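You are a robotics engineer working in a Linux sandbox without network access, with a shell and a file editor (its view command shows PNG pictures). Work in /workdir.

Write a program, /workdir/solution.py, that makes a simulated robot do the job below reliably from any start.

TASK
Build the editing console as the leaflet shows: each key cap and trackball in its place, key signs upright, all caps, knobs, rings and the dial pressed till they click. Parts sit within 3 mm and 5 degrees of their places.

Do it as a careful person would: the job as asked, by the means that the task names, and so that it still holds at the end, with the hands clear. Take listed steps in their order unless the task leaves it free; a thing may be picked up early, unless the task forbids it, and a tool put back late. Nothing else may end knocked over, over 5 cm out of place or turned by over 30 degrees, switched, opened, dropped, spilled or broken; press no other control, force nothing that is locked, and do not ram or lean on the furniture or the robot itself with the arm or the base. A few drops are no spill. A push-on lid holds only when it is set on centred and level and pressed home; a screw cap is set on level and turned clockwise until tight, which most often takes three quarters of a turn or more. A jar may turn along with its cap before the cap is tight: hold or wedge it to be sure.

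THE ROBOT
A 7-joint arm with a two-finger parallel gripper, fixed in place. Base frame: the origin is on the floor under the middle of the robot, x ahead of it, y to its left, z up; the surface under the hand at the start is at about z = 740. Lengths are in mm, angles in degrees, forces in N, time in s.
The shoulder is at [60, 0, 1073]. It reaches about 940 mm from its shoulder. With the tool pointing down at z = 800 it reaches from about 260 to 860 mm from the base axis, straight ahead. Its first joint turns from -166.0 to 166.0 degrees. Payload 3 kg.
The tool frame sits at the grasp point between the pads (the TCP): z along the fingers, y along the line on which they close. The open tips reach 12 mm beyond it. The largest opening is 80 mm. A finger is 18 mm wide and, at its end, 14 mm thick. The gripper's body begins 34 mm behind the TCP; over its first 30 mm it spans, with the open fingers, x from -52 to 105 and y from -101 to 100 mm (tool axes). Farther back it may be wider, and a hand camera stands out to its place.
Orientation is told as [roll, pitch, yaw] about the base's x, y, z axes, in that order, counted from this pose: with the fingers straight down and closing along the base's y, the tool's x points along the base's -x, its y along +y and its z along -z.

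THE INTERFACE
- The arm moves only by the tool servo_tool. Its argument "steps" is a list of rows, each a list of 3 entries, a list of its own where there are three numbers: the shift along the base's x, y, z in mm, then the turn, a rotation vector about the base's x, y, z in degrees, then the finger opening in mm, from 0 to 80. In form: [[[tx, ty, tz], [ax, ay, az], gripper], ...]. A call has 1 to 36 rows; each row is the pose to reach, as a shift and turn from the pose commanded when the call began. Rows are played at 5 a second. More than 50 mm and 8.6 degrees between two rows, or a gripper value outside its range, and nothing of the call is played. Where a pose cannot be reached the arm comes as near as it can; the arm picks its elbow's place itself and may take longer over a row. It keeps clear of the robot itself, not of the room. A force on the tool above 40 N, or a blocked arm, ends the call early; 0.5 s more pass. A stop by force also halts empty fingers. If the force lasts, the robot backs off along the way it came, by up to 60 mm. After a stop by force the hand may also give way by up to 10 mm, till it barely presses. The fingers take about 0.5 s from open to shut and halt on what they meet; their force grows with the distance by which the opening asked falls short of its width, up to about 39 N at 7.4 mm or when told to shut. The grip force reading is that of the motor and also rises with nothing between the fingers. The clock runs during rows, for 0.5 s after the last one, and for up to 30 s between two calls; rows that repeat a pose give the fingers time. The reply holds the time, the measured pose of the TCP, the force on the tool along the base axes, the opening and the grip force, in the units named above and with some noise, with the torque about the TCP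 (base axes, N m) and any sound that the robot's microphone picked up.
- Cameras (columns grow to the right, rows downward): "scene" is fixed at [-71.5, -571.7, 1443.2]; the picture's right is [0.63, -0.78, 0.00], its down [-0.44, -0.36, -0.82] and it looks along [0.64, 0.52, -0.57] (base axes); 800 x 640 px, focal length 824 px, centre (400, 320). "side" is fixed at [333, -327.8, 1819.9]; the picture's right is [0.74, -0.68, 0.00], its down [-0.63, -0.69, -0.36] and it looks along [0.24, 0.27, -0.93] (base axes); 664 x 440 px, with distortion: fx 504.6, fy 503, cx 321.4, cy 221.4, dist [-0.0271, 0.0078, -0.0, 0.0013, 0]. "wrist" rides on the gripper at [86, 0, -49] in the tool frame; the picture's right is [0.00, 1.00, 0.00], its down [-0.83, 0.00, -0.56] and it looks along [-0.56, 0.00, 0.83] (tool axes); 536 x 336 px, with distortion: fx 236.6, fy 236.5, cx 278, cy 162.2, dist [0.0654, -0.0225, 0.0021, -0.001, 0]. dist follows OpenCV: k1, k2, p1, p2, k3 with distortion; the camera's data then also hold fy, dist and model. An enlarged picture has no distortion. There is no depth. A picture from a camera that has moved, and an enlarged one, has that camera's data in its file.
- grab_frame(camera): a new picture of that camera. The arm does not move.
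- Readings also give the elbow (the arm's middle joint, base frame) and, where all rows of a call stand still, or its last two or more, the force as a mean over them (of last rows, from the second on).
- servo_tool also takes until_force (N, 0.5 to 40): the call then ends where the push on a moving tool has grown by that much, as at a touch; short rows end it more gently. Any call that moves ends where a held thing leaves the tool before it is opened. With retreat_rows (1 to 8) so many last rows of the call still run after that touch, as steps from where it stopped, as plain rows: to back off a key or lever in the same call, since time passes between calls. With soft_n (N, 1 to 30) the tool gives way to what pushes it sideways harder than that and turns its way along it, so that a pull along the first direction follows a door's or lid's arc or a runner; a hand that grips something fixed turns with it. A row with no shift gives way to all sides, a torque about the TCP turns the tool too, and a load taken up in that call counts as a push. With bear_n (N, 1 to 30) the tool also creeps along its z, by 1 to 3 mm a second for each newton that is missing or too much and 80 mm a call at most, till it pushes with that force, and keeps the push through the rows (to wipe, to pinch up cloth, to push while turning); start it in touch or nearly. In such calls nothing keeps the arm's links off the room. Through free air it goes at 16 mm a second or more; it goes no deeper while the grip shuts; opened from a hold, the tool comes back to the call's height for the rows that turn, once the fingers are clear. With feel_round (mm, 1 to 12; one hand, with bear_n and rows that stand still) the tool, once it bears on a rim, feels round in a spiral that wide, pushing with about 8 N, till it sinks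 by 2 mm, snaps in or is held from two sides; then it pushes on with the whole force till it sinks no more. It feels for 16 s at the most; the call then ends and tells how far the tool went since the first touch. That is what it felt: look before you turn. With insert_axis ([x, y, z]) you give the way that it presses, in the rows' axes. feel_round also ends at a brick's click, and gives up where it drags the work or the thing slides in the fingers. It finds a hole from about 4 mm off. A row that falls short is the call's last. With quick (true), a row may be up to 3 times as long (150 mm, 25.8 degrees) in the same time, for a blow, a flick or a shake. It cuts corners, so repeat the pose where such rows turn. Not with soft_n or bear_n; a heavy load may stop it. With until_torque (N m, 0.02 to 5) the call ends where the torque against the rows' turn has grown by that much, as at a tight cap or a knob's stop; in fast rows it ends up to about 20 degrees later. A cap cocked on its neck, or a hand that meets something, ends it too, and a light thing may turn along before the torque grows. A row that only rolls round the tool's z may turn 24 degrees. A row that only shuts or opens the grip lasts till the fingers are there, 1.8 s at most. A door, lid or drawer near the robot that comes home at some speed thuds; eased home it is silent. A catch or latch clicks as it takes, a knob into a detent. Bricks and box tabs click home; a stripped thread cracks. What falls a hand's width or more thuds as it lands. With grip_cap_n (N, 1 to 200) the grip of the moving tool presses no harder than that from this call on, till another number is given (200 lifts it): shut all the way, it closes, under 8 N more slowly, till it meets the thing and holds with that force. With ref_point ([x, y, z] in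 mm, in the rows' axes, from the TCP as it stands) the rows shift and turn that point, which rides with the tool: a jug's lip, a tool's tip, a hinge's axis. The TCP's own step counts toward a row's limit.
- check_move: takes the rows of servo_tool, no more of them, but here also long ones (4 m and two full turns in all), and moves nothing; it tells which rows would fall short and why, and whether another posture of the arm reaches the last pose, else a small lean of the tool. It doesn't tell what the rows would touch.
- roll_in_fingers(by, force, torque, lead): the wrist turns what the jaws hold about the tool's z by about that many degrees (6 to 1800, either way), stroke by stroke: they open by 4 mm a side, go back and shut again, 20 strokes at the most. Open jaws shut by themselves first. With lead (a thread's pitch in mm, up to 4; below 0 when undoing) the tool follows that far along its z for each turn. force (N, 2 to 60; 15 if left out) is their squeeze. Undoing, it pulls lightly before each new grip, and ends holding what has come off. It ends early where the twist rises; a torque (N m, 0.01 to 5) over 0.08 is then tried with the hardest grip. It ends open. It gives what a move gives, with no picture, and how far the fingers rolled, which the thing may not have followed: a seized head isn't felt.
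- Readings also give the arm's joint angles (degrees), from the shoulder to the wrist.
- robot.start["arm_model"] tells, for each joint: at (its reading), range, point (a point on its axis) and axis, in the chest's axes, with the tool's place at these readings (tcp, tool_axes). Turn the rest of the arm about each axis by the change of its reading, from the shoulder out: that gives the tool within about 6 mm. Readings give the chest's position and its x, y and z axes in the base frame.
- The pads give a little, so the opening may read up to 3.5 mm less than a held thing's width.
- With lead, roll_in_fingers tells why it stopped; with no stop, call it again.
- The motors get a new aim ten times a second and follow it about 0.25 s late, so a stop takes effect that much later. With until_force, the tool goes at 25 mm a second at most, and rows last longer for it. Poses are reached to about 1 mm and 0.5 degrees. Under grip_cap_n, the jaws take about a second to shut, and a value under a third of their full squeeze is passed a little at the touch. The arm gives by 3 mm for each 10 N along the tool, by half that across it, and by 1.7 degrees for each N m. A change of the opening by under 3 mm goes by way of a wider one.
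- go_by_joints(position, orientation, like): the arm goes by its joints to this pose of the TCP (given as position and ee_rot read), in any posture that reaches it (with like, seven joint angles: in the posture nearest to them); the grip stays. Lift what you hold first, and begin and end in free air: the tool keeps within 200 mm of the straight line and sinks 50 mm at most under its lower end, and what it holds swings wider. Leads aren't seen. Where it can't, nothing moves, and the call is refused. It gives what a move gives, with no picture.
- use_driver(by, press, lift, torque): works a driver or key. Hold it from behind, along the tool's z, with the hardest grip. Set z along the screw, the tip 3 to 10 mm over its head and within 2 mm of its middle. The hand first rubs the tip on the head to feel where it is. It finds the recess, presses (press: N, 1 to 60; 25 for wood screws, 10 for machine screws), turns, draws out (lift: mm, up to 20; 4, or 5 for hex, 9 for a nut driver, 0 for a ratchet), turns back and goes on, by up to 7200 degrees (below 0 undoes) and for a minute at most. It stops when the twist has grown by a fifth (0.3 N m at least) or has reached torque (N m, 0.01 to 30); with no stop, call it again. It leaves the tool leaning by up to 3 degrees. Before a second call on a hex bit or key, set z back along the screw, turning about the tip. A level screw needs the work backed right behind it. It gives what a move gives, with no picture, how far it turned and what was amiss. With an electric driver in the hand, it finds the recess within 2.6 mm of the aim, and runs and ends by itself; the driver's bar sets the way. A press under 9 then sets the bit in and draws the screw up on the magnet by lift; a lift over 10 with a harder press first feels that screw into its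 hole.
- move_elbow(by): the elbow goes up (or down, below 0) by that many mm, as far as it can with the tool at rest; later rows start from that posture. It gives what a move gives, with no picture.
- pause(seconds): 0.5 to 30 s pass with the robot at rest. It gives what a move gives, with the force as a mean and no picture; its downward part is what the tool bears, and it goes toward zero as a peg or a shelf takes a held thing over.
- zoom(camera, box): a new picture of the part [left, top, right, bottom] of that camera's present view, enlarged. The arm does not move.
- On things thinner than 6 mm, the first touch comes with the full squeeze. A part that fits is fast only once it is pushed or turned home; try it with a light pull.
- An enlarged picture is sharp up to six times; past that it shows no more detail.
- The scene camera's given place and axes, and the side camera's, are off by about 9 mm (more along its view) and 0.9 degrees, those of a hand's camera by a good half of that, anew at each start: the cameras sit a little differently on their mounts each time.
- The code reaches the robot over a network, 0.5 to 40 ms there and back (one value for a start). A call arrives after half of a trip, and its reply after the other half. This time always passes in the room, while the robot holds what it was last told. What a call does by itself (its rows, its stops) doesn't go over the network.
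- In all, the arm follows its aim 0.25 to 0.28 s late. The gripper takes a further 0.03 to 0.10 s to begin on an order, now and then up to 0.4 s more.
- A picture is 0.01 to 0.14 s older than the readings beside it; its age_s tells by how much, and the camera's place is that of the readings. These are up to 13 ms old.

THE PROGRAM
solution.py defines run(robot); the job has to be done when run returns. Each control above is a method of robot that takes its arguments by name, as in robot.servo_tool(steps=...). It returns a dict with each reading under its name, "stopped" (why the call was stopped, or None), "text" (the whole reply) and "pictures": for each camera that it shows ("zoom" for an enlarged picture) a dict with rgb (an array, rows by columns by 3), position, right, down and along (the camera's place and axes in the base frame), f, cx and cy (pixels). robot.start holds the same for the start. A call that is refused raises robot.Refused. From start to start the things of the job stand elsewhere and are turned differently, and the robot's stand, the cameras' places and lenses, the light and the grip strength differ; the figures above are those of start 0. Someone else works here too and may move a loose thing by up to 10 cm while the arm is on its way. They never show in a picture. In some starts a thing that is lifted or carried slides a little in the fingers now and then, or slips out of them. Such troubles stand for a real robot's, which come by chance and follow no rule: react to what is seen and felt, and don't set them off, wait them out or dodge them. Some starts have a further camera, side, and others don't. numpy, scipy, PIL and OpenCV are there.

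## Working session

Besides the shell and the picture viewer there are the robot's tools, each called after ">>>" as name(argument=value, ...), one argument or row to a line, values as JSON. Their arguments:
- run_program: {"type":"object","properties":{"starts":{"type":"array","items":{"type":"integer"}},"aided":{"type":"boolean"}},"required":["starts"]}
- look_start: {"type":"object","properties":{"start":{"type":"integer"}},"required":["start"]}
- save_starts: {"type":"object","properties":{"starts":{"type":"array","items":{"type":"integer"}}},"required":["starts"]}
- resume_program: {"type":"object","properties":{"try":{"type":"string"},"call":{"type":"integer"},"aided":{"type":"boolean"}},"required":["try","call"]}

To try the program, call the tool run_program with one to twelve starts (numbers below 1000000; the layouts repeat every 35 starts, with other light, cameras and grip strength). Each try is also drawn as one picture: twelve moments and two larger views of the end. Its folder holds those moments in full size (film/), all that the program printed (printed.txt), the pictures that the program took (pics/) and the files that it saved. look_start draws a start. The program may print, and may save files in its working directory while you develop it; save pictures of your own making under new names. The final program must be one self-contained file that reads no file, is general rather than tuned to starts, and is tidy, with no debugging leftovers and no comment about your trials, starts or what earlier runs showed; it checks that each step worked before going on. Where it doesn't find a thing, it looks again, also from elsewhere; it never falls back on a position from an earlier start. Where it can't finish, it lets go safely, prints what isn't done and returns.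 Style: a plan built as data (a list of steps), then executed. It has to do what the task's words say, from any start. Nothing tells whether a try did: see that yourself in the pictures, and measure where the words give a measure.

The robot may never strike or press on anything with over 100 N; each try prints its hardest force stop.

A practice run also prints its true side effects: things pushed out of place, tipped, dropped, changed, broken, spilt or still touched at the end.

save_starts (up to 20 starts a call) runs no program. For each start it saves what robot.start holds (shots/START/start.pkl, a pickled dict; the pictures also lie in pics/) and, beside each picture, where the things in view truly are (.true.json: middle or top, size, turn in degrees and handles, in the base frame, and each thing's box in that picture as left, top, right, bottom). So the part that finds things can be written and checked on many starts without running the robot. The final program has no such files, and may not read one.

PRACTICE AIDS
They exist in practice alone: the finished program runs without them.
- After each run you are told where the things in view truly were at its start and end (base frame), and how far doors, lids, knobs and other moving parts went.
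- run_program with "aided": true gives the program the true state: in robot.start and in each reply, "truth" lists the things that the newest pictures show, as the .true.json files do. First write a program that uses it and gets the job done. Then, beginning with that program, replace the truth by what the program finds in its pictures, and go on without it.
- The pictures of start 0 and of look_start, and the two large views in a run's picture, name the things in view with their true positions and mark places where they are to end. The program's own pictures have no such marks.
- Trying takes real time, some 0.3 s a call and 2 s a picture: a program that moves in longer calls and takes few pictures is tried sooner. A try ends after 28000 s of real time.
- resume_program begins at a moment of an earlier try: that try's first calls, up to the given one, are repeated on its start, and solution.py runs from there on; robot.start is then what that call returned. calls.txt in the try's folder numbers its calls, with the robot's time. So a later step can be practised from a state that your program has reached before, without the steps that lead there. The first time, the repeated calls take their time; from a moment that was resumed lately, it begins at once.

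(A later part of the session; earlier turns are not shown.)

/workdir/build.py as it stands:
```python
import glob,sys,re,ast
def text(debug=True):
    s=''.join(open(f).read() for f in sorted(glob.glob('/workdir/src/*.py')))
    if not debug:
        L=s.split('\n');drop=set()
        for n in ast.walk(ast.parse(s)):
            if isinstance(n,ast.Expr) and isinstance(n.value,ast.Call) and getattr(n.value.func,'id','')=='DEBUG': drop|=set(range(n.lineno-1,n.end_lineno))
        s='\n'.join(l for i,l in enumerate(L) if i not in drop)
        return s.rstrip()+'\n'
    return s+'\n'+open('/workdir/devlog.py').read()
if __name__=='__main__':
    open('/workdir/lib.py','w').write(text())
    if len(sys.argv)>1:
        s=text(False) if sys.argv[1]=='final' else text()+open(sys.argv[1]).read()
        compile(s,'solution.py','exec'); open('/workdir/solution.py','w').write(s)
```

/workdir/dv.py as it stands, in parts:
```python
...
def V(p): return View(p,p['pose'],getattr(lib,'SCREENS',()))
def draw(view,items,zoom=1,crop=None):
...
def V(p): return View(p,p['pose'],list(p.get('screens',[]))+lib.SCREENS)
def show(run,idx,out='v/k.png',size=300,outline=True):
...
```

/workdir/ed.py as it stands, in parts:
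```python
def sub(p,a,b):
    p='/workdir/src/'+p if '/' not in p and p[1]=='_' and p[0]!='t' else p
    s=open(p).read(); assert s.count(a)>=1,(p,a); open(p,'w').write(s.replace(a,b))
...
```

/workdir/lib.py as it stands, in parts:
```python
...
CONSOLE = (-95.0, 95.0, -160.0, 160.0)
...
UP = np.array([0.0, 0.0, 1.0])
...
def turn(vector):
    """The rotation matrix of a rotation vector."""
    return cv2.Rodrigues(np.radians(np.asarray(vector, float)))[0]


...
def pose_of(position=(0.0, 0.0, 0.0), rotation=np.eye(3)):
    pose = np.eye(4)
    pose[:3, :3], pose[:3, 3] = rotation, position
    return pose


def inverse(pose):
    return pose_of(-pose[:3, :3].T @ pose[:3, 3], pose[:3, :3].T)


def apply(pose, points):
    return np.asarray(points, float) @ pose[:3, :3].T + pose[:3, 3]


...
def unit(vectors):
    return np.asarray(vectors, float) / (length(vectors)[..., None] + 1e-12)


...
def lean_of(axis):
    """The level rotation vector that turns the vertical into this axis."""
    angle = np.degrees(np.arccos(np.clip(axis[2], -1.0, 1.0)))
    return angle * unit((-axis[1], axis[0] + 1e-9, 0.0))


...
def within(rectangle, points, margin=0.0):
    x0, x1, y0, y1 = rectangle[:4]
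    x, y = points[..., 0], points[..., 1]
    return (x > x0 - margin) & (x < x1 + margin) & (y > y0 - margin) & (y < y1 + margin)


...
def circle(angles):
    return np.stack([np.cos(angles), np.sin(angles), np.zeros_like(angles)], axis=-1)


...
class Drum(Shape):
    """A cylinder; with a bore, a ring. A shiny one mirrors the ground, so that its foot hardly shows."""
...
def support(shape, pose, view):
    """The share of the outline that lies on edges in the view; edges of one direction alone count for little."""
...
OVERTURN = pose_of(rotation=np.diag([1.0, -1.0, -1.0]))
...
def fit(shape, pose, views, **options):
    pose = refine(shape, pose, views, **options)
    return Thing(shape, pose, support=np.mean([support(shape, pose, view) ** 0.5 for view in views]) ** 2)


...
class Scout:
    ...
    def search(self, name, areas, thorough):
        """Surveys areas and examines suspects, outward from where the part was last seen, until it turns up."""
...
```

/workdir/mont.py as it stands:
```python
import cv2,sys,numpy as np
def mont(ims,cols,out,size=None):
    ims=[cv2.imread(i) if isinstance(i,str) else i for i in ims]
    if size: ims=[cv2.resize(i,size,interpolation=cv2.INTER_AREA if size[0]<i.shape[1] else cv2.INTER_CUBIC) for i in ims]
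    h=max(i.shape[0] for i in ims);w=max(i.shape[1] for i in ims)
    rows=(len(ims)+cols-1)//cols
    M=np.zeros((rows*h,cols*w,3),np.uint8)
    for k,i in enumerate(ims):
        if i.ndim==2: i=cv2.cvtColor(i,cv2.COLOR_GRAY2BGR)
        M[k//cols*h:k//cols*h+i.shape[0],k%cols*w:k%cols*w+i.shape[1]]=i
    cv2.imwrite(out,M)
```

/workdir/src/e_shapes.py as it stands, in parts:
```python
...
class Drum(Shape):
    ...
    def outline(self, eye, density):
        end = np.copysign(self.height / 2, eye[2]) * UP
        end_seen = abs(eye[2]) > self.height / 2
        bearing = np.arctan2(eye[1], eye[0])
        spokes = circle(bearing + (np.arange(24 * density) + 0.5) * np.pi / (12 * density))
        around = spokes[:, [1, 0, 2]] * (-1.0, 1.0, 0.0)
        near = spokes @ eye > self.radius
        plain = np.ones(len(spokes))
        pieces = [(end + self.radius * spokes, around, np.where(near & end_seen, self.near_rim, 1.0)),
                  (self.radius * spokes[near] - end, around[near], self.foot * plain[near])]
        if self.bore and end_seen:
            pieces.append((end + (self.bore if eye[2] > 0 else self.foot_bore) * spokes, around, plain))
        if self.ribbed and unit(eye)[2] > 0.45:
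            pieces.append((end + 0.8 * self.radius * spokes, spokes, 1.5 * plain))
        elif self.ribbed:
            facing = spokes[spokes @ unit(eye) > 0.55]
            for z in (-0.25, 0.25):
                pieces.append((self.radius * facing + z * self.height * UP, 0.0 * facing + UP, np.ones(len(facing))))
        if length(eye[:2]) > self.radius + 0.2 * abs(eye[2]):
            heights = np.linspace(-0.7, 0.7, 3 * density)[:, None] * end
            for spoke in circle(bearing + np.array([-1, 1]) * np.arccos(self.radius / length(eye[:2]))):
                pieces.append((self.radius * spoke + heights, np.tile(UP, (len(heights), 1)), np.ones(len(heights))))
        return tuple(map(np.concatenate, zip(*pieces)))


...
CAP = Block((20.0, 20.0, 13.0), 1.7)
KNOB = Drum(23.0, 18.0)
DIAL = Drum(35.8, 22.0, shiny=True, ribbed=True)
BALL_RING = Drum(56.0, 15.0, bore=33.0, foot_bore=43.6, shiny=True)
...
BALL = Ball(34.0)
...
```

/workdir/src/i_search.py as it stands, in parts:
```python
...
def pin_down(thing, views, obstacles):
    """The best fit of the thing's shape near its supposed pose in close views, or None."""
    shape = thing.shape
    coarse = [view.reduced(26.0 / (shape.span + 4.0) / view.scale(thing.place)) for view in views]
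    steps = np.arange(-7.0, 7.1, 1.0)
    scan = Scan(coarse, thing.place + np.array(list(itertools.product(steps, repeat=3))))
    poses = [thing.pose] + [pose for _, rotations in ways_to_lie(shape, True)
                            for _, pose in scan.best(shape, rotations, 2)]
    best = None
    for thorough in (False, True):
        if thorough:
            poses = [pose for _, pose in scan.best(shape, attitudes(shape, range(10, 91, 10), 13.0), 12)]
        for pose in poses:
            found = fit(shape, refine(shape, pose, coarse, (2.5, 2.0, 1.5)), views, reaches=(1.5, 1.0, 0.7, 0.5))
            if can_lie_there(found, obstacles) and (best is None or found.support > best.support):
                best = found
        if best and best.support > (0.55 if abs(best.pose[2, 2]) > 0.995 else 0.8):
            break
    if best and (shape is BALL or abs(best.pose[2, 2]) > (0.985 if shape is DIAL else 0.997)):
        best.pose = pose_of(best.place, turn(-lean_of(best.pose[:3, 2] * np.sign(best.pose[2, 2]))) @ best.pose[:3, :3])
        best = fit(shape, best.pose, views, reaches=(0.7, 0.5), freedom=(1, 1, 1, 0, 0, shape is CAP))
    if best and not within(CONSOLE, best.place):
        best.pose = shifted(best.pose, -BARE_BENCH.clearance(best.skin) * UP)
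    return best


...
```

```bash
cd /workdir && cat src/l_job.py; cat t_job.py devlog.py
```

```text
# ---------------------------------------------------------------- handling parts

APPROACH = 32.0  # the last stretch down to a part or a place, which the hand covers slowly
TOUCH = 5.0
TRIES = 12


def same_pose(one, other):
    return length(one[:3, 3] - other[:3, 3]) < 8.0 and length(turn_vector(one[:3, :3] @ other[:3, :3].T)) < 14.0


class Fitter:
    """Picks parts up, sets them down and fits them."""

    def __init__(self, scout):
        self.scout, self.arm = scout, scout.arm
        self.load = None  # the part in the fingers, with its pose in the tool frame
        self.square = False  # whether the load is held by its flanks
        self.failed_grasps = []
        self.doubted = np.zeros(3)  # a place where a part was missed at a glance, and was then looked at again
        self.console_shaken = False
        self.pressed = []  # the parts that have clicked into place, each with its step

    @property
    def clicked(self):
        """Whether there is a click for the part in work, besides one for each part before it."""
        return self.arm.clicks > len(self.pressed)

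    def withdraw(self):
        pose = self.arm.pose
        if pose[2, 3] < HOVER:
            self.arm.move(backed_off(pose, max(HOVER + 3.0 - pose[2, 3], APPROACH)))

    def let_go(self, gap):
        """Opens the fingers and rises."""
        part, self.load = self.load, None
        part.pose = self.arm.pose @ part.pose
        self.scout.note(part)
        self.arm.grip(max(self.arm.width + 1.0, part.shape.width * self.square) + gap, rise=1.0)
        self.withdraw()

    def approach(self, part, place):
        """Brings the open hand over the part. Returns the grasp, or None if the hand has room for none."""
        for grasp in self.scout.planner(part).grasps(part, place):
            if not any(same_pose(grasp.tool, tool) for tool in self.failed_grasps):
                if self.scout.travel(backed_off(grasp.tool, APPROACH), grasp.opening, then=[grasp.tool]):
                    return grasp
                self.failed_grasps.append(grasp.tool)
        return None

    def pick_up(self, part, place=None):
        """Takes the part, in a way that serves the place if it can. Returns False if there is no room to take it."""
        grasp = self.approach(part, place)
        if grasp is None:
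            return False
        DEBUG("grasp", grasp.held[:3, 3], "pitch", pitch_of(grasp.held), lean_and_yaw(grasp.tool[:3, :3]), grasp.opening)
        self.arm.settle(backed_off(grasp.tool, 23.0))
        if length(part.place - self.doubted) > 3.0 and self.scout.glance(part) is None:
            self.doubted = part.place
            raise Trouble(f"the {part.name} has moved")
        self.failed_grasps.append(grasp.tool)
        if self.arm.feel(grasp.tool, force=TOUCH) and length(self.arm.pose[:3, 3] - grasp.tool[:3, 3]) > 3.0:
            raise Trouble(f"the hand met something above the {part.name}")
        self.arm.grip(0.0)
        if not 8.0 < self.arm.width < grasp.opening - 2.0:
            self.arm.grip(grasp.opening)
            raise Trouble(f"the fingers did not get hold of the {part.name}")
        self.failed_grasps.pop()
        self.scout.parts.remove(part)
        part.pose = pose_of(apply(inverse(self.arm.pose), part.place) * (1, 0, 1), grasp.held[:3, :3])
        self.load, self.square = part, grasp.square
        return True

    def measure_load(self):
        load = self.load
        if self.arm.width < 8.0:
            raise Trouble(f"the {load.name} has slipped out of the fingers")
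        self.square = self.square and -4.8 < self.arm.width - load.shape.width < 1.5
        if self.square:
            view = self.scout.view(apply(self.arm.pose, load.place + (load.shape.span + 4.0) * CUBE))
            load.pose = pose_in_hand(load, view.seen_from(self.arm.pose))

    def set_aside(self, away_from=None):
        """Sets the load down on a free spot, as nearly upright as the hand can lean."""
        planner, load, start = self.scout.planner(), self.load, self.arm.pose
        pitch = landing(load.pose if self.square else inverse(start))[0]
        for spot in planner.free_spots(load.shape, start[:3, 3], away_from):
            for tool in planner.set_downs(load, pitch, round(self.arm.width + 12.0), spot)[:2]:
                if self.scout.travel(shifted(tool, 20.0 * UP), load=load, then=[tool]):
                    DEBUG("aside", spot, self.square, landing(load.pose), lean_and_yaw(tool[:3, :3]))
                    if not self.arm.feel(shifted(tool, 3.0 * UP), force=4.0):
                        self.arm.feel(shifted(tool, -2.0 * UP), force=3.0, stride=0.8)
                    self.let_go(9.0)
                    load.pose = shifted(load.pose, (spot[2] - load.skin[:, 2].min()) * UP)
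                    return
        raise Trouble(f"there is no room to set the {load.name} down")

    def make_room(self, part):
        """Checks on the parts round one that cannot be taken, and moves the nearest of them away."""
        others = [other for other in self.scout.parts if other is not part and not other.fitted]
        for other in sorted(others, key=lambda other: other.distance(part.skin).min()):
            if other.distance(part.skin).min() > 110.0:
                break
            if other not in self.scout.parts or (other := self.scout.examine(other)) is None:
                return
            if self.pick_up(other):
                self.set_aside(away_from=part.place)
                return
        self.failed_grasps.clear()
        raise Trouble(f"the hand cannot get at the {part.name}")

    def press(self, force):
        """Bears down, then eases off gently: a hand that springs back would pull the part off again."""
        self.arm.bear(force, 7)
        self.arm.bear(3.0, 3)

    def hover(self, step):
        """Brings the load over its place. Returns the tool pose that seats it, or None if the hold does not serve."""
        load, planner = self.load, self.scout.planner()
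        tool = planner.seating(load.shape, load.pose, step.aim) if self.square else None
        if tool is None or not self.scout.travel(shifted(tool, APPROACH * UP), load=load, then=[tool]):
            return None
        self.measure_load()
        tool = self.scout.planner().seating(load.shape, load.pose, step.aim) if self.square else None
        if tool is not None and not same_pose(self.arm.pose, shifted(tool, APPROACH * UP)):
            self.arm.move(shifted(tool, APPROACH * UP))
        return tool

    def insert(self, step):
        """Puts the load into its place and presses it. Returns whether it went in."""
        arm = self.arm
        if (tool := self.hover(step)) is None:
            return False
        arm.settle(shifted(tool, 15.0 * UP))
        arm.clicks = min(arm.clicks, len(self.pressed))
        arm.feel(shifted(tool, -3.0 * UP * bool(step.push)), force=TOUCH, stride=3.0)
        DEBUG("touch", arm.pose[:3, 3] - tool[:3, 3])
        if not step.push:
            return arm.pose[2, 3] < tool[2, 3] + 8.0
        if arm.pose[2, 3] > tool[2, 3] + 2.8:
            self.console_shaken = True
            arm.bear(9.0, 2, feel_round=4.0)
            DEBUG("FELT", arm.pose[:3, 3] - tool[:3, 3], arm.reply["stopped"])
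        if self.clicked or arm.pose[2, 3] < tool[2, 3] + 4.5:
            self.press(step.push)
            DEBUG("pressed", self.clicked, arm.pose[:3, 3] - tool[:3, 3])
        return self.clicked or arm.pose[2, 3] < tool[2, 3] + 2.8

    def press_on(self, part, step):
        """Presses on a part with the fingertips. Returns whether it is as deep as only a click takes it."""
        opening = 42.0 if part.shape in RINGS else 0.0
        planner = self.scout.planner(part)
        top = apply(self.scout.drift, step.place) + (part.shape.height / 2 + 12.0) * UP
        tools = [pose_of(top, tool_rotation(yaw)) for yaw in range(0, 360, 30)]
        for tool in sorted(tools, key=lambda tool: planner.awkwardness(tool, opening) + planner.turning(tool)):
            if self.scout.travel(shifted(tool, APPROACH * UP), opening, then=[tool]):
                self.arm.settle(shifted(tool, 15.0 * UP))
                self.console_shaken = True
                if self.arm.feel(shifted(tool, -4.0 * UP), force=TOUCH, stride=3.0):
                    self.press(step.push + 8.0)
                depth = tool[2, 3] - self.arm.pose[2, 3]
                DEBUG("PRESSED HOME", step.part, self.clicked, self.arm.pose[:3, 3] - tool[:3, 3])
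                self.withdraw()
                return -0.8 < depth < 2.0
        return False

    def press_home(self, part, step):
        """Presses a part that sits on its place. If it is home and a click is still missing, that is another part's."""
        if self.press_on(part, step):
            for other, its_step in sorted(self.pressed, key=lambda entry: length(entry[0].place - part.place)):
                if not self.clicked:
                    self.press_on(other, its_step)
            self.arm.clicks = len(self.pressed) + 1

    def attempt(self, step):
        """Brings a step nearer to its end. Returns whether it is done."""
        scout = self.scout
        if self.console_shaken:
            self.console_shaken = False
            scout.track_console()
        part = scout.find(step.part)
        if scout.sits_at(part, step, high=12.0 if step.push else 2.0):
            if step.push and not (self.clicked and scout.sits_at(part, step)):
                self.press_home(part, step)
                return False
        elif not self.pick_up(part, step.aim):
            self.make_room(part)
            return False
        elif not self.insert(step):
            self.set_aside()
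            return False
        else:
            self.let_go(5.0)
            part.pose = scout.drift @ pose_of(step.place)
            seen = scout.glance(part)
            self.console_shaken |= seen is None or length(seen.place - part.place) > (0.9 if step.push else 2.0)
            if not (seen and scout.sits_at(seen, step) and (self.clicked or not step.push)):
                return False
        part.pose, part.fitted = scout.drift @ pose_of(step.place), True
        if step.push:
            self.pressed.append((part, step))
        return True

    def recover(self):
        """Leaves the hand empty and above the parts, whatever went wrong."""
        if self.load and self.arm.width > 8.0:
            with contextlib.suppress(Trouble):
                self.withdraw()
                self.set_aside()
        if self.load and self.arm.width > 8.0:
            self.arm.feel(shifted(self.arm.pose, -self.arm.pose[2, 3] * UP), force=4.0)
            self.let_go(9.0)
        if self.load:
            self.scout.last_seen[self.load.name], self.load = self.arm.pose[:3, 3], None
        self.withdraw()

    def carry_out(self, step):
        reason = f"the {step.part} would not go into its place"
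        for _ in range(TRIES):
            try:
                if self.attempt(step):
                    del self.scout.last_seen[step.part]
                    return
                DEBUG("AGAIN", step.part)
            except Missing:
                raise
            except Trouble as trouble:
                DEBUG("TROUBLE", trouble)
                reason = str(trouble)
                self.recover()
        raise Trouble(reason)


def run(robot):
    cv2.setNumThreads(1)
    arm = Arm(robot)
    scout = Scout(arm, HandCamera(arm))
    fitter = Fitter(scout)
    waiting = list(PLAN)
    try:
        find_console(arm, scout.camera)
        for area in MAIN_AREAS:
            scout.survey(area)
        while waiting:
            fitter.carry_out(waiting[0])
            DEBUG("DONE", waiting[0].part)
            waiting.pop(0)
    except (Trouble, robot.Refused) as trouble:
        print(f"Stopped: {trouble}. Not fitted: {', '.join(step.part for step in waiting)}.")
    else:
        print("The console is built.")
    with contextlib.suppress(Trouble, robot.Refused):
        fitter.recover()
        arm.move(shifted(arm.pose, max(0.0, 220.0 - arm.pose[2, 3]) * UP))
_run=run
def run(robot):
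    robot=Tap(robot); _fc=find_console
    def fc(arm,cam): _fc(arm,cam); KEPT.append((0,'frame',(arm.frame,cam.mount,arm.base_shoulder),[])); EXTRA(arm,cam)
    _run.__globals__['find_console']=fc
    try: _run(robot)
    finally:
        print('; '.join(l.replace('TROUBLE the ','')[:48] for l in LOG if 'TROUBLE' in l)[:300], *[f'{k}={n}' for k in ('AGAIN','FELT','PRESSED HOME',"'pop",'thud','leant','UNTWIST','move_elbow',' at its end') if (n:=sum(k in l for l in LOG))]); robot.done()
def EXTRA(arm,cam): pass
import pickle, time
np.set_printoptions(suppress=True, precision=2, linewidth=200)
LOG = []
ECHO = [False]
NCALL = [0]
def DEBUG(*a):
    s = f"[{NCALL[0]}] " + " ".join(f"{x:.2f}" if isinstance(x, (float, np.floating)) else str(x) for x in a)
    LOG.append(s)
    if ECHO[0]: print(s)
class Tap:
    STD = ('stopped', 'text', 't', 'position', 'ee_rot', 'wrist_force', 'ft_torque', 'grip_width', 'grasp_force', 'joint angles', 'elbow', "joints allow a turn about the tool's z of", 'chest position', 'chest axes', 'truth', 'pictures')
    def __init__(s, robot): s.r = robot; s.start = robot.start; s.Refused = robot.Refused; s.t0 = time.time()
    def __getattr__(s, n):
        f = getattr(s.r, n)
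        def g(**k):
            r = f(**k); NCALL[0] += 1
            if 'position' in r:
                DEBUG('   >', n, len(k.get('steps', [])), np.round(k['steps'][-1][0], 1) if 'steps' in k else '', {a: b for a, b in k.items() if a != 'steps'} or '', 't', r['t'], r['position'], r['ee_rot'], 'F', r['wrist_force'], 'w', r['grip_width'], r['grasp_force'], 'q', r['joint angles'], r['stopped'] or '', {a: b for a, b in r.items() if a not in s.STD and not a.startswith('stop')} or '')
            elif n == 'check_move': DEBUG('   > check', r['text'][:300])
            return r
        return g
    def done(s):
        open('log.txt', 'w').write('\n'.join(LOG) + '\n'); pickle.dump(KEPT, open('kept.pkl', 'wb')); print('real', round(time.time() - s.t0), 'cpu', round(time.process_time()))
KEPT = []
def pack(v): return dict(rgb=v.rgb.astype(np.uint8),f=v.focal[0],fy=v.focal[1],cx=v.centre[0]+.5,cy=v.centre[1]+.5,dist=v.dist,pose=v.pose,screens=v.screens[:2])
def KEEP(kind, what, views):
    if isinstance(what, Thing): what = (PART_SHAPES.index(what.shape), what.pose, what.name)
    for v in views:
        if not hasattr(v, 'packed') or v.packed['pose'] is not v.pose: v.packed = pack(v)
    KEPT.append((NCALL[0], kind, what, [v.packed for v in views])); return f'#{len(KEPT) - 1}'
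def SAY(t):
    if t is None: return 'None'
    best = min(t.misfits, key=t.misfits.get) if t.misfits else ''
    return f"<{t.name or best + '?'} {t.place.round(1)} tilt {angle_between(t.pose[:3, 2], UP):.0f} yaw {heading(t.pose[:, 0]):.0f} s={t.support:.2f} c={t.misfits.get(t.name or best, 0):.1f}>"
```

```bash
cd /workdir && cat dv.py && python3 build.py && grep -n "examine\|shapes" runs/035_start80/log.txt | grep -B1 "#151\|#168" | cut -c1-250; tail -3 runs/035_start80/printed.txt | cut -c1-400; tail -3 runs/035_start79/printed.txt | cut -c1-400
```

```text
from lib import *
import lib,glob,json
from mont import mont
def V(p): return View(p,p['pose'],getattr(lib,'SCREENS',()))
def draw(view,items,zoom=1,crop=None):
    im=cv2.resize(view.rgb.astype(np.uint8)[...,::-1],None,fx=zoom,fy=zoom,interpolation=cv2.INTER_CUBIC)
    for it in items:
        sh,pose=it[:2]
        for u,v in seen_outline(sh,pose,view,2)[1]: cv2.circle(im,(int(round((u+.5)*zoom-.5)),int(round((v+.5)*zoom-.5))),1,(0,255,0),-1)
        if len(it)>2:
            u,v=(view.project(pose[:3,3])*zoom).clip(-999,9999).astype(int); cv2.putText(im,it[2],(u+12,v-12),0,.45,(0,255,255),1)
    if crop is not None:
        P,h=crop; u,v=view.project(P)*zoom; h=int(h*view.scale(P)*zoom); im=cv2.resize(cv2.getRectSubPix(im,(2*h,2*h),(float(u),float(v))),(250,250),interpolation=cv2.INTER_AREA)
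    return im
def truth(s,frame):
    th={}
    for f in glob.glob(f'shots/{s%35}/pics/*.true.json'):
        for t in json.load(open(f))['things']: th[(t['name'],tuple(t['centre']))]=t
    return [(t['name'],apply(inverse(frame),t['centre']),wrapped(t['yaw']-heading(frame[:,0])),t['tilt']) for t in th.values()]
def V(p): return View(p,p['pose'],list(p.get('screens',[]))+lib.SCREENS)
def show(run,idx,out='v/k.png',size=300,outline=True):
    K=pickle.load(open(f'runs/{run}/kept.pkl','rb')); ims=[]
    for i in idx:
        n,kind,what,vs=K[i]
        for p in vs:
            v=V(p)
            if isinstance(what,tuple) and len(what)==3 and isinstance(what[2],str):
                sh=PART_SHAPES[what[0]]; im=draw(v,[(sh,what[1])] if outline else [],2); u,w=v.project(what[1][:3,3])*2; h=int((sh.span+10)*v.scale(what[1][:3,3])*2)
                im=cv2.resize(cv2.getRectSubPix(im,(2*h,2*h),(float(u),float(w))),(size,size),interpolation=cv2.INTER_AREA)
            else: im=cv2.resize(draw(v,[]),(size,size))
            cv2.putText(im,f'#{i} {kind}',(4,14),0,.45,(0,255,255),1); ims.append(im)
    cols=min(len(ims),1500//size)
    while len(ims)%cols: ims.append(np.zeros_like(ims[0]))
    cv2.imwrite(out,np.vstack([np.hstack(ims[i:i+cols]) for i in range(0,len(ims),cols)]))
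def VH(p): return View(p,p['pose'],[(a,np.array((9.5,10.2,26.5))) for a,b in p['screens']])
def held(run):
    K=pickle.load(open(f'runs/{run}/kept.pkl','rb'))
    for i,(n,k,w,vs) in enumerate(K):
        if k=='held': yield i,Thing(PART_SHAPES[w[0]],w[1],name=w[2]),VH(vs[0])
import re
def joints(run):
    out=[]
    for l in open(f'runs/{run}/log.txt'):
        m=re.match(r'\[(\d+)\]\s+> (\w+).* t ([\d.]+) (\[[^]]*\]) (\[[^]]*\]).* q (\[[^]]*\])',l)
        if m: out.append([int(m[1]),*eval(m[4]),*eval(m[5]),*eval(m[6])])
    return np.array(out)
771:[643] shapes [np.float64(0.38), np.float64(0.31)]
772:[643] examine <dial? [ -25.7 -190.8   21.8] tilt 174 yaw 0 s=0.81 c=0.4> -> None #151
836:[724] shapes [np.float64(0.39), np.float64(0.3)]
837:[724] examine <dial? [ -25.4 -191.    21.8] tilt 173 yaw 0 s=0.76 c=0.2> -> None #168
The console is built.
[71] D; [100] D; [141] D; [157] D; [194] D; [228] D; [270] D; [292] D; [383] D; [410] D; [445] D; [459] hand met something above the ball ring; [518] D; [557] D; [590] D; [626] D AGAIN=4 PRESSED HOME=2 move_elbow=15  at its end=1
real 1758 cpu 433
The console is built.
[73] D; [89] D; [124] D; [192] D; [270] D; [330] D; [380] D; [405] D; [501] D; [519] D; [558] D; [578] D; [621] D; [656] D; [952] D; [978] D AGAIN=7 FELT=2 PRESSED HOME=1 'pop=1 move_elbow=34
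real 1939 cpu 423
```

```bash
cd /workdir && cat t_drop2.py; cat runs/035_start80/printed.txt | cut -c1-300; python3 - <<E
from dv import *
show('035_start80',[151,168],size=360)
E
```

```text
_run=run
def run(robot):
    robot=Tap(robot); _fc=find_console
    def fc(arm,cam): _fc(arm,cam); KEPT.append((0,'frame',(arm.frame,cam.mount,arm.base_shoulder),[])); EXTRA(arm,cam)
    _run.__globals__['find_console']=fc
    try: _run(robot)
    finally:
        print('; '.join(l.replace('TROUBLE the ','')[:48] for l in LOG if 'TROUBLE' in l)[:300], *[f'{k}={n}' for k in ('AGAIN','FELT','PRESSED HOME',"'pop",'thud','leant','UNTWIST','move_elbow',' at its end') if (n:=sum(k in l for l in LOG))]); robot.done()
def EXTRA(arm,cam): pass

import random
_send=Arm.send; DROP=[None]; _hover=Fitter.hover; DROPPED=Counter()
def hover(self,step):
    if not DROPPED: random.seed(int(self.arm.frame[0,3]*1000)); DROPPED[0]=1
    DROP[0]=step if DROPPED[step]<2 and not step.part.endswith('ball') else None
    try: return _hover(self,step)
    finally: DROP[0]=None
def send(self,rows,**o):
    if DROP[0] and len(rows)>4:
        k=random.randrange(2,len(rows)-1); rows=[list(r) for r in rows[:k+2]]
        for r in rows[k:]: r[2]=min(80.,self.width+12)
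        _send(self,rows,**o); DEBUG('DROP',DROP[0].part,self.pose[:3,3]); DROPPED[DROP[0]]+=1; DROP[0]=None; self.grip(0.0)
        raise Trouble('the D')
    return _send(self,rows,**o)
Fitter.hover=hover; Arm.send=send
_co=Fitter.carry_out
def co(self,step):
    if any(step is s for s in PLAN[2:10]): return
    try: return _co(self,step)
    except Trouble as t: print('FAILED',NCALL[0],t); DEBUG('FAILED',t)
Fitter.carry_out=co
FAILED 908 the dial was not found
The console is built.
[71] D; [100] D; [141] D; [157] D; [194] D; [228] D; [270] D; [292] D; [383] D; [410] D; [445] D; [459] hand met something above the ball ring; [518] D; [557] D; [590] D; [626] D AGAIN=4 PRESSED HOME=2 move_elbow=15  at its end=1
real 1758 cpu 433
```

View /workdir/v/k.png

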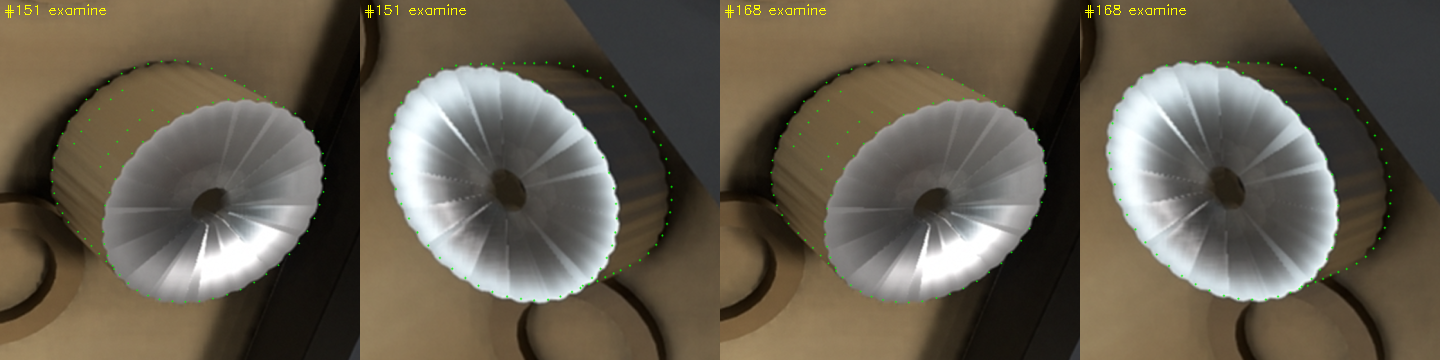

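```bash
cd /workdir && cat rg2.py | head -40; python3 - <<E
from dv import *
import lib
# collect dial examine cases
cases=[]
for run in sorted(glob.glob('runs/03[1345]_start*')):
    try: L=open(run+'/log.txt').read().split('\n')
    except: continue
    for l in L:
        m=re.search(r'\] is <dial \[(.*?)\] tilt (\d+).*s=([\d.]+).*#(\d+)',l)
        if m: cases.append((run[5:],int(m[4]),int(m[2]),float(m[3])))
print(len(cases),[c for c in cases if c[2]>30])
print([c[3] for c in cases if c[2]<=30])
E
```

```text
from dv import *
import sys,multiprocessing as mp
def job(run):
    cv2.setNumThreads(1)
    K=pickle.load(open(run+'/kept.pkl','rb')); out=[]; seen=set()
    old={int(m[2]):m[1] for l in open(run+'/log.txt') if (m:=re.search(r'examine .* -> (.*) #(\d+)',l))}
    dr={int(m[4]):pose_of((float(m[1]),float(m[2]),0),turn_z(float(m[3]))) for l in open(run+'/log.txt') if (m:=re.search(r'drift \(array\(\[(.*),(.*)\]\), np.float64\((.*)\)\) #(\d+)',l))}
    drift=np.eye(4)
    for i,(n,k,w,ps) in enumerate(K):
        drift=dr.get(i,drift)
        if k!='examine': continue
        s=re.search(r's=([\d.]+)',old[i])
        if s and float(s[1])>=.62: continue
        key=(w[0],*np.round(w[1][:2,3]/25))
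        if key in seen: continue
        seen.add(key)
        th=Thing(PART_SHAPES[w[0]],w[1]); vs=[V(p) for p in ps]; ob=Obstacles((),drift); foot=np.r_[th.place[:2],th.skin[:,2].min()]
        fits=[pin_down(th if sh is th.shape else Thing(sh,pose_of(foot+sh.height/2*UP)),vs,ob) for sh in PART_SHAPES]
        out.append((run[5:],i,w[0],w[1],old[i],[f and (f.support,f.pose,min(colour_misfits(f,vs).values())) for f in fits]))
    return out
if __name__=='__main__':
    R=mp.Pool(2).map(job,sorted(sum((glob.glob(a) for a in sys.argv[1:]),[])),1); pickle.dump(sum(R,[]),open('/tmp/rg2.pkl','wb'))
59 [('034_start78', 268, 180, 0.4), ('034_start78', 293, 180, 0.41), ('034_start84', 311, 31, 0.54), ('034_start84', 334, 90, 0.55), ('034_start84', 337, 91, 0.59), ('035_start78', 154, 180, 0.65), ('035_start78', 157, 90, 0.62), ('035_start83', 209, 92, 0.56)]
[0.56, 0.57, 0.57, 0.59, 0.61, 0.64, 0.58, 0.55, 0.56, 0.55, 0.53, 0.63, 0.62, 0.62, 0.58, 0.64, 0.52, 0.56, 0.56, 0.63, 0.64, 0.56, 0.58, 0.58, 0.65, 0.63, 0.6, 0.73, 0.64, 0.53, 0.57, 0.63, 0.6, 0.63, 0.55, 0.56, 0.59, 0.61, 0.57, 0.64, 0.56, 0.59, 0.56, 0.65, 0.52, 0.48, 0.49, 0.54, 0.65, 0.61, 0.6]
```

```bash
cd /workdir && diff /tmp/src_A/e_shapes.py src/e_shapes.py; diff /tmp/src_A/i_search.py src/i_search.py; grep -h "is <dial" runs/035_start*/log.txt | cut -c1-140
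```

```text
62c62
<         rims += [(max(self.bore, self.radius / 2), z) for z in (-0.5, 0.5)]
---
>         rims += [(max(r, self.radius / 2), z) for r, z in ((self.foot_bore, -0.5), (self.bore, 0.5))]
82c82
<         if self.ribbed and end_seen:
---
>         if self.ribbed and unit(eye)[2] > 0.45:
83a84,87
>         elif self.ribbed:
>             facing = spokes[spokes @ unit(eye) > 0.55]
>             for z in (-0.25, 0.25):
>                 pieces.append((self.radius * facing + z * self.height * UP, 0.0 * facing + UP, np.ones(len(facing))))
2a3,11
> # What a part must show from close by; more for those that the shadows in an empty socket resemble.
> LEAST_SUPPORT = dict.fromkeys(PART_SHAPES, 0.44) | {KNOB: 0.54, BALL: 0.48}
> 
> 
> def either_way_up(shape, rotations):
>     """The rotations, and their overturned twins for the shapes whose top and foot differ in outline."""
>     return rotations + [rotation @ OVERTURN[:3, :3] for rotation in rotations if shape in (BALL_RING, DIAL)]
> 
> 
13c22
<     return rotations
---
>     return either_way_up(shape, rotations)
19c28
<     flat = attitudes(shape, (0.0, 180.0) if shape is BALL_RING else (0.0,), 15.0)
---
>     flat = attitudes(shape, (0.0,), 15.0)
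26c35
<     ways = [(shape.height / 2, flat), (shape.width / 2, sideways)]
---
>     ways = [(shape.height / 2, flat), (shape.width / 2, either_way_up(shape, sideways))]
45c54,56
<     """Whether two things share so much room that only one of them can be there."""
---
>     """Whether two things share so much room that only one of them can be there. A ring fits round a fitted ball."""
>     if {one.shape, other.shape} == {BALL, BALL_RING} and (one if one.shape is BALL else other).fitted:
>         return False
50a62,68
> def on_a_place(shape, pose, obstacles):
>     """Whether the pose is on or just over a place that is meant for the shape."""
>     middle = apply(inverse(obstacles.drift), pose[:3, 3])
>     return any(PARTS[step.part][0] is shape and -2.5 < middle[2] - step.place[2] < 14.0
>                and length(middle[:2] - step.place[:2]) < 3.0 for step in PLAN)
> 
> 
52,55c70
<     """Whether the thing rests on something, or sits on a place that is meant for its shape."""
<     return abs(obstacles.clearance(thing.skin, 5.0)) < 3.5 or any(
<         PARTS[step.part][0] is thing.shape and -2.0 < thing.place[2] - step.place[2] < 14.0
<         and length(thing.place[:2] - step.place[:2]) < 3.0 for step in PLAN)
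---
>     return abs(obstacles.clearance(thing.skin, 5.0)) < 3.5 or on_a_place(thing.shape, thing.pose, obstacles)
74c89,90
<                 if likeness > 0.42 and (BARE_BENCH.clearance(pose[None, :3, 3], 5.0) > 2.0):
---
>                 if likeness > 0.42 and (shape in RINGS or BARE_BENCH.clearance(pose[None, :3, 3], 5.0) > 2.0
>                                         or on_a_place(shape, pose, obstacles)):
118c134
<     return max((found for found in fits if found and credit(found) > 0.43), default=None,
---
>     return max((found for found in fits if found and found.support > LEAST_SUPPORT[found.shape]), default=None,
129,130c145
<     if thing.shape is BALL_RING:
<         poses.sort(key=lambda pose: -sum(support(thing.shape, pose, view) for view in views))
---
>     supports = np.array([np.mean([support(thing.shape, pose, view) for view in views]) for pose in poses])
132c147
<         thing.pose = poses[0]
---
>         thing.pose = poses[np.argmax(supports) if thing.shape is BALL_RING else 0]
137c152
<         thing.pose = poses[np.argmax([0.3 - hole if side else 0.0 for side, hole in zip(faces, holes)])]
---
>         thing.pose = poses[np.argmax(supports + [0.3 - hole if side else 0.0 for side, hole in zip(faces, holes)])]
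139c154
<         return holes.max() > 0.5 or all(faces) or thing.pose[2, 2] > 0.6
---
>         return holes.max() > 0.5 or np.ptp(supports) > 0.15 or all(faces) or thing.pose[2, 2] > 0.6
[620] is <dial [-135.9 -371.7   11.4] tilt 0 yaw -0 s=0.53 c=0.7> True 2 #148
[628] is <dial [-135.7 -371.3   11. ] tilt 0 yaw -2 s=0.57 c=0.6> True 2 #151
[647] is <dial [-129.2 -366.8   11. ] tilt 0 yaw 0 s=0.63 c=0.5> True 2 #155
[656] is <dial [-128.8 -367.    11. ] tilt 0 yaw -0 s=0.60 c=0.6> True 2 #158
[672] is <dial [ -99.2 -277.1   20. ] tilt 0 yaw -1 s=0.63 c=0.5> True 2 #161
[631] is <dial [-181.3   15.1   11. ] tilt 0 yaw -1 s=0.55 c=0.7> True 2 #147
[659] is <dial [-144.4  -75.2   11. ] tilt 180 yaw -0 s=0.65 c=0.7> True 2 #154
[685] is <dial [-164.5  -42.    18. ] tilt 90 yaw -177 s=0.62 c=0.9> True 4 #157
[712] is <dial [-174.   -54.5   11. ] tilt 0 yaw -1 s=0.56 c=0.7> True 2 #162
[738] is <dial [-167.7  -55.1   11. ] tilt 0 yaw -89 s=0.59 c=0.7> True 2 #168
[770] is <dial [ 127.2 -256.7   20. ] tilt 0 yaw -0 s=0.61 c=0.2> True 2 #169
[943] is <dial [ 127.6 -256.9   20. ] tilt 0 yaw -1 s=0.57 c=0.2> True 2 #215
[969] is <dial [  83.6 -216.8   24.5] tilt 0 yaw 0 s=0.64 c=0.5> True 2 #221
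[991] is <dial [  38.5 -178.1   20. ] tilt 0 yaw -89 s=0.56 c=0.7> True 2 #226
[617] is <dial [  69.3 -317.1   20. ] tilt 0 yaw -0 s=0.59 c=1.0> True 2 #146
[902] is <dial [ 117.5 -392.9   11. ] tilt 0 yaw 2 s=0.56 c=0.9> True 2 #199
[921] is <dial [  36.6 -251.5   20. ] tilt 0 yaw 0 s=0.65 c=0.8> True 2 #203
[946] is <dial [ -33.4 -190.8   27.2] tilt 92 yaw 153 s=0.56 c=1.2> True 2 #209
[965] is <dial [-160.8 -232.    12.2] tilt 0 yaw 1 s=0.52 c=0.7> True 2 #212
[976] is <dial [-160.5 -232.1   12.2] tilt 0 yaw -0 s=0.48 c=0.6> True 2 #215
[991] is <dial [-161.2 -121.7   12.4] tilt 0 yaw -2 s=0.49 c=0.5> True 2 #218
[1000] is <dial [-161.8 -121.5   11.3] tilt 0 yaw -2 s=0.54 c=0.5> True 2 #221
[658] is <dial [  99.2 -244.1   20. ] tilt 0 yaw -0 s=0.65 c=0.8> True 2 #151
[674] is <dial [  28.4 -183.    20. ] tilt 0 yaw -0 s=0.61 c=0.9> True 2 #155
[696] is <dial [  26.6 -179.2   20. ] tilt 0 yaw -0 s=0.60 c=0.5> True 2 #160
```

```bash
cd /workdir && cat > /tmp/dialv.py <<'E'
from dv import *
import lib
cv2.setNumThreads(1)
def mk(top=.45,flank=(-1.1,.45),hole=0,hw=1.5,fw=1.0):
    d=Drum(35.8,22.0,shiny=True)
    base=d.outline
    def outline(eye,density):
        pieces=[base(eye,density)]
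        end=np.copysign(11,eye[2])*UP; bearing=np.arctan2(eye[1],eye[0])
        spokes=circle(bearing+(np.arange(24*density)+.5)*np.pi/(12*density)); around=spokes[:,[1,0,2]]*(-1.,1.,0.); plain=np.ones(len(spokes))
        e=unit(eye)[2]
        if e>top: pieces.append((end+.8*d.radius*spokes,spokes,1.5*plain))
        if flank[0]<e<=flank[1]:
            facing=spokes[spokes@unit(eye)>.55]
            for z in (-.25,.25): pieces.append((d.radius*facing+z*22*UP,0*facing+UP,fw*np.ones(len(facing))))
        if hole and e<-top: pieces.append((end+hole*spokes,around,hw*plain))
        return tuple(map(np.concatenate,zip(*pieces)))
    d.outline=outline
    return d
import os
if not os.path.exists('/tmp/dialcases.pkl'):
    C=[]
    for run in sorted(glob.glob('runs/03[145]_start*')+glob.glob('runs/02[689]_start*')):
        try: K=pickle.load(open(run+'/kept.pkl','rb'))
        except: continue
        for i,(n,k,w,ps) in enumerate(K):
            if (k in('identify','sees') and w[0]==5) or (run.endswith('035_start80') and i in(151,168)): C.append((run[5:],i,k,w[1],ps))
    pickle.dump(C,open('/tmp/dialcases.pkl','wb'))
C=pickle.load(open('/tmp/dialcases.pkl','rb'))
E
python3 - <<E
exec(open('/tmp/dialv.py').read())
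print(len(C))
vs_={'cur':mk(),'h2.6':mk(.3,(-.3,.3),2.6),'h3':mk(.3,(-.3,.3),3.0),'h3.4':mk(.3,(-.3,.3),3.4),'plain':mk(.3,(-.3,.3))}
for run,i,k,pose,ps in C:
    if pose[2,2]<0.9:
        vs=[V(p) for p in ps]
        print(run,i,k,round(pose[2,2],2),[round(unit(apply(inverse(pose),v.eye))[2],2) for v in vs].__repr__().replace('np.float64',''),{n:(round(float(fit(d,pose,vs,reaches=(1.5,1,.7,.5)).support),2),round(float(fit(d,pose@OVERTURN,vs,reaches=(1.5,1,.7,.5)).support),2)) for n,d in vs_.items()})
E
```

```text
174
034_start78 268 identify -1.0 [(-0.81), (-0.88), (-0.98)] {'cur': (0.69, 0.4), 'h2.6': (0.54, 0.4), 'h3': (0.62, 0.4), 'h3.4': (0.59, 0.4), 'plain': (0.71, 0.4)}
034_start78 293 identify -1.0 [(-0.79), (-0.86), (-0.98)] {'cur': (0.67, 0.4), 'h2.6': (0.55, 0.4), 'h3': (0.62, 0.4), 'h3.4': (0.6, 0.4), 'plain': (0.72, 0.4)}
034_start84 311 identify 0.86 [(0.72), (0.55)] {'cur': (0.54, 0.58), 'h2.6': (0.54, 0.4), 'h3': (0.54, 0.39), 'h3.4': (0.54, 0.38), 'plain': (0.54, 0.71)}
034_start84 312 sees 0.86 [(0.65)] {'cur': (0.54, 0.6), 'h2.6': (0.54, 0.38), 'h3': (0.54, 0.38), 'h3.4': (0.54, 0.38), 'plain': (0.54, 0.75)}
034_start84 334 identify 0.01 [(0.3), (0.03), (0.85), (-0.73)] {'cur': (0.54, 0.52), 'h2.6': (0.54, 0.4), 'h3': (0.55, 0.4), 'h3.4': (0.52, 0.4), 'plain': (0.54, 0.53)}
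034_start84 335 sees 0.01 [(0.08)] {'cur': (0.7, 0.7), 'h2.6': (0.7, 0.7), 'h3': (0.7, 0.7), 'h3.4': (0.7, 0.7), 'plain': (0.7, 0.7)}
034_start84 337 identify -0.01 [(-0.01), (0.5), (0.74), (-0.69)] {'cur': (0.52, 0.47), 'h2.6': (0.54, 0.39), 'h3': (0.54, 0.39), 'h3.4': (0.51, 0.4), 'plain': (0.52, 0.5)}
034_start84 338 sees -0.01 [(0.93)] {'cur': (0.58, 0.78), 'h2.6': (0.58, 0.43), 'h3': (0.58, 0.43), 'h3.4': (0.58, 0.44), 'plain': (0.58, 0.78)}
035_start78 154 identify -1.0 [(-0.79), (-0.86)] {'cur': (0.65, 0.41), 'h2.6': (0.6, 0.41), 'h3': (0.66, 0.41), 'h3.4': (0.59, 0.41), 'plain': (0.72, 0.41)}
035_start78 155 sees -1.0 [(-0.29)] {'cur': (0.54, 0.54), 'h2.6': (0.54, 0.54), 'h3': (0.54, 0.54), 'h3.4': (0.54, 0.54), 'plain': (0.54, 0.54)}
035_start78 157 identify -0.0 [(0.43), (0.57), (0.75), (-0.75)] {'cur': (0.57, 0.53), 'h2.6': (0.51, 0.38), 'h3': (0.53, 0.39), 'h3.4': (0.52, 0.39), 'plain': (0.53, 0.56)}
035_start78 158 sees -0.0 [(-0.53)] {'cur': (0.64, 0.35), 'h2.6': (0.56, 0.35), 'h3': (0.53, 0.35), 'h3.4': (0.51, 0.35), 'plain': (0.66, 0.35)}
035_start80 151 examine -0.99 [(-0.81), (-0.86)] {'cur': (0.68, 0.42), 'h2.6': (0.6, 0.42), 'h3': (0.67, 0.42), 'h3.4': (0.61, 0.42), 'plain': (0.75, 0.42)}
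035_start80 168 examine -0.99 [(-0.8), (-0.88)] {'cur': (0.68, 0.42), 'h2.6': (0.6, 0.42), 'h3': (0.68, 0.42), 'h3.4': (0.59, 0.42), 'plain': (0.75, 0.42)}
035_start83 209 identify -0.03 [(0.45), (-0.53)] {'cur': (0.54, 0.47), 'h2.6': (0.5, 0.39), 'h3': (0.48, 0.39), 'h3.4': (0.47, 0.38), 'plain': (0.56, 0.49)}
035_start83 210 sees -0.03 [(0.98)] {'cur': (0.43, 0.66), 'h2.6': (0.43, 0.29), 'h3': (0.43, 0.3), 'h3.4': (0.43, 0.3), 'plain': (0.43, 0.66)}
```

```bash
cd /workdir && python3 - <<E
exec(open('/tmp/dialv.py').read())
vs_={'A':mk(.0,(9,9)),'cur':mk(),'h3':mk(.3,(-.3,.3),3.0),'h3b':mk(.2,(-.2,.2),3.0)}
R={}
for run,i,k,pose,ps in C:
    if pose[2,2]>0.9:
        vs=[V(p) for p in ps]
        kk=k+('_on' if within(CONSOLE,pose[:3,3]) else '')
        R.setdefault((kk,'elev'),[]).append(min(unit(apply(inverse(pose),v.eye))[2] for v in vs))
        for n,d in vs_.items():
            o=dict(reaches=(2,1.5,1,.7,.5),freedom=(1,1,0,0,0,1)) if k=='sees' else dict(reaches=(1.5,1,.7,.5))
            a=fit(d,pose,vs,**o).support; b=np.mean([support(d,pose@OVERTURN,v) for v in vs])
            R.setdefault((kk,n),[]).append(a); R.setdefault((kk,n+' margin'),[]).append(a-b)
for k in sorted(R): print(k,len(R[k]),np.percentile(R[k],[0,5,25,50,100]).round(2))
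E
```

```text
('identify', 'A') 83 [0.48 0.51 0.54 0.57 0.67]
('identify', 'A margin') 83 [-0.03  0.05  0.14  0.17  0.35]
('identify', 'cur') 83 [0.48 0.51 0.54 0.57 0.67]
('identify', 'cur margin') 83 [0.04 0.11 0.16 0.19 0.36]
('identify', 'elev') 83 [0.36 0.66 0.76 0.77 0.86]
('identify', 'h3') 83 [0.48 0.51 0.54 0.57 0.67]
('identify', 'h3 margin') 83 [0.18 0.26 0.3  0.31 0.4 ]
('identify', 'h3b') 83 [0.48 0.51 0.54 0.57 0.67]
('identify', 'h3b margin') 83 [0.18 0.26 0.3  0.31 0.4 ]
('sees', 'A') 51 [0.25 0.28 0.42 0.46 0.6 ]
('sees', 'A margin') 51 [-0.21 -0.04  0.04  0.12  0.25]
('sees', 'cur') 51 [0.25 0.28 0.42 0.46 0.6 ]
('sees', 'cur margin') 51 [-0.05 -0.02  0.06  0.13  0.27]
('sees', 'elev') 51 [0.45 0.64 0.67 0.69 0.96]
('sees', 'h3') 51 [0.25 0.28 0.42 0.46 0.6 ]
('sees', 'h3 margin') 51 [0.03 0.09 0.19 0.23 0.34]
('sees', 'h3b') 51 [0.25 0.28 0.42 0.46 0.6 ]
('sees', 'h3b margin') 51 [0.03 0.09 0.19 0.23 0.34]
('sees_on', 'A') 24 [0.46 0.46 0.48 0.49 0.66]
('sees_on', 'A margin') 24 [-0.15 -0.14 -0.04  0.04  0.29]
('sees_on', 'cur') 24 [0.46 0.46 0.48 0.49 0.66]
('sees_on', 'cur margin') 24 [-0.05 -0.05 -0.    0.09  0.31]
('sees_on', 'elev') 24 [0.71 0.72 0.74 0.76 0.89]
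('sees_on', 'h3') 24 [0.46 0.46 0.48 0.49 0.66]
('sees_on', 'h3 margin') 24 [0.15 0.16 0.2  0.24 0.38]
('sees_on', 'h3b') 24 [0.46 0.46 0.48 0.49 0.66]
('sees_on', 'h3b margin') 24 [0.15 0.16 0.2  0.24 0.38]
```

```bash
cd /workdir && python3 - <<E
from ed import *
sub('e_shapes.py','''        if self.bore and end_seen:
            pieces.append((end + (self.bore if eye[2] > 0 else self.foot_bore) * spokes, around, plain))
        if self.ribbed and unit(eye)[2] > 0.45:
            pieces.append((end + 0.8 * self.radius * spokes, spokes, 1.5 * plain))
        elif self.ribbed:
''','''        if end_seen and (bore := self.bore if eye[2] > 0 else self.foot_bore):
            pieces.append((end + bore * spokes, around, plain))
        if self.ribbed and unit(eye)[2] > 0.3:
            pieces.append((end + 0.8 * self.radius * spokes, spokes, 1.5 * plain))
        elif self.ribbed and unit(eye)[2] > -0.3:
''')
sub('e_shapes.py','DIAL = Drum(35.8, 22.0, shiny=True, ribbed=True)','DIAL = Drum(35.8, 22.0, foot_bore=6.0, shiny=True, ribbed=True)')
sub('i_search.py','''        best.pose = pose_of(best.place, turn(-lean_of(best.pose[:3, 2] * np.sign(best.pose[2, 2]))) @ best.pose[:3, :3])
        best = fit(shape, best.pose, views, reaches=(0.7, 0.5), freedom=(1, 1, 1, 0, 0, shape is CAP))
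''','''        pose = pose_of(best.place, turn(-lean_of(best.pose[:3, 2] * np.sign(best.pose[2, 2]))) @ best.pose[:3, :3])
        level = fit(shape, pose, views, reaches=(0.7, 0.5), freedom=(1, 1, 1, 0, 0, shape is CAP))
        best = level if level.support > best.support - 0.15 else best
''')
sub('i_search.py','{KNOB: 0.54, BALL: 0.48}','{KNOB: 0.54, BALL: 0.48, DIAL: 0.4}')
sub('i_search.py','# What a part must show from close by; more for those that the shadows in an empty socket resemble.','# What a part must show from close by: more if it resembles the shadows in an empty socket, less if its edges are faint.')
E
python3 build.py; awk 'length>120' src/*.py | grep -v DEBUG; python3 - <<E
exec(open('/tmp/dialv.py').read())
low=[]
for run,i,k,pose,ps in C:
    if k=='sees' and pose[2,2]>.9:
        f=fit(DIAL,pose,[V(ps[0])],reaches=(2,1.5,1,.7,.5),freedom=(1,1,0,0,0,1))
        if f.support<.38: print(run,i,round(f.support,2),f.place-pose[:3,3]); low.append(draw(V(ps[0]),[(DIAL,f.pose)],2,(f.place,30)))
cv2.imwrite('v/k.png',np.hstack(low[:6]))
E
```

```text
026_start62 115 0.28 [-0.63  0.77  0.  ]
029_start67 188 0.38 [-1.1  -0.85  0.  ]
034_start77 336 0.28 [0.35 0.51 0.  ]
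034_start77 342 0.37 [-1.09 -0.2   0.  ]
035_start77 149 0.31 [-0.86  0.35  0.  ]
035_start77 156 0.29 [-0.21  0.61  0.  ]
035_start77 162 0.36 [-0.88 -0.21  0.  ]
035_start83 213 0.25 [0.33 0.62 0.  ]
035_start83 219 0.34 [-0.51  0.27  0.  ]
035_start86 161 0.38 [-0.11  1.    0.  ]
```

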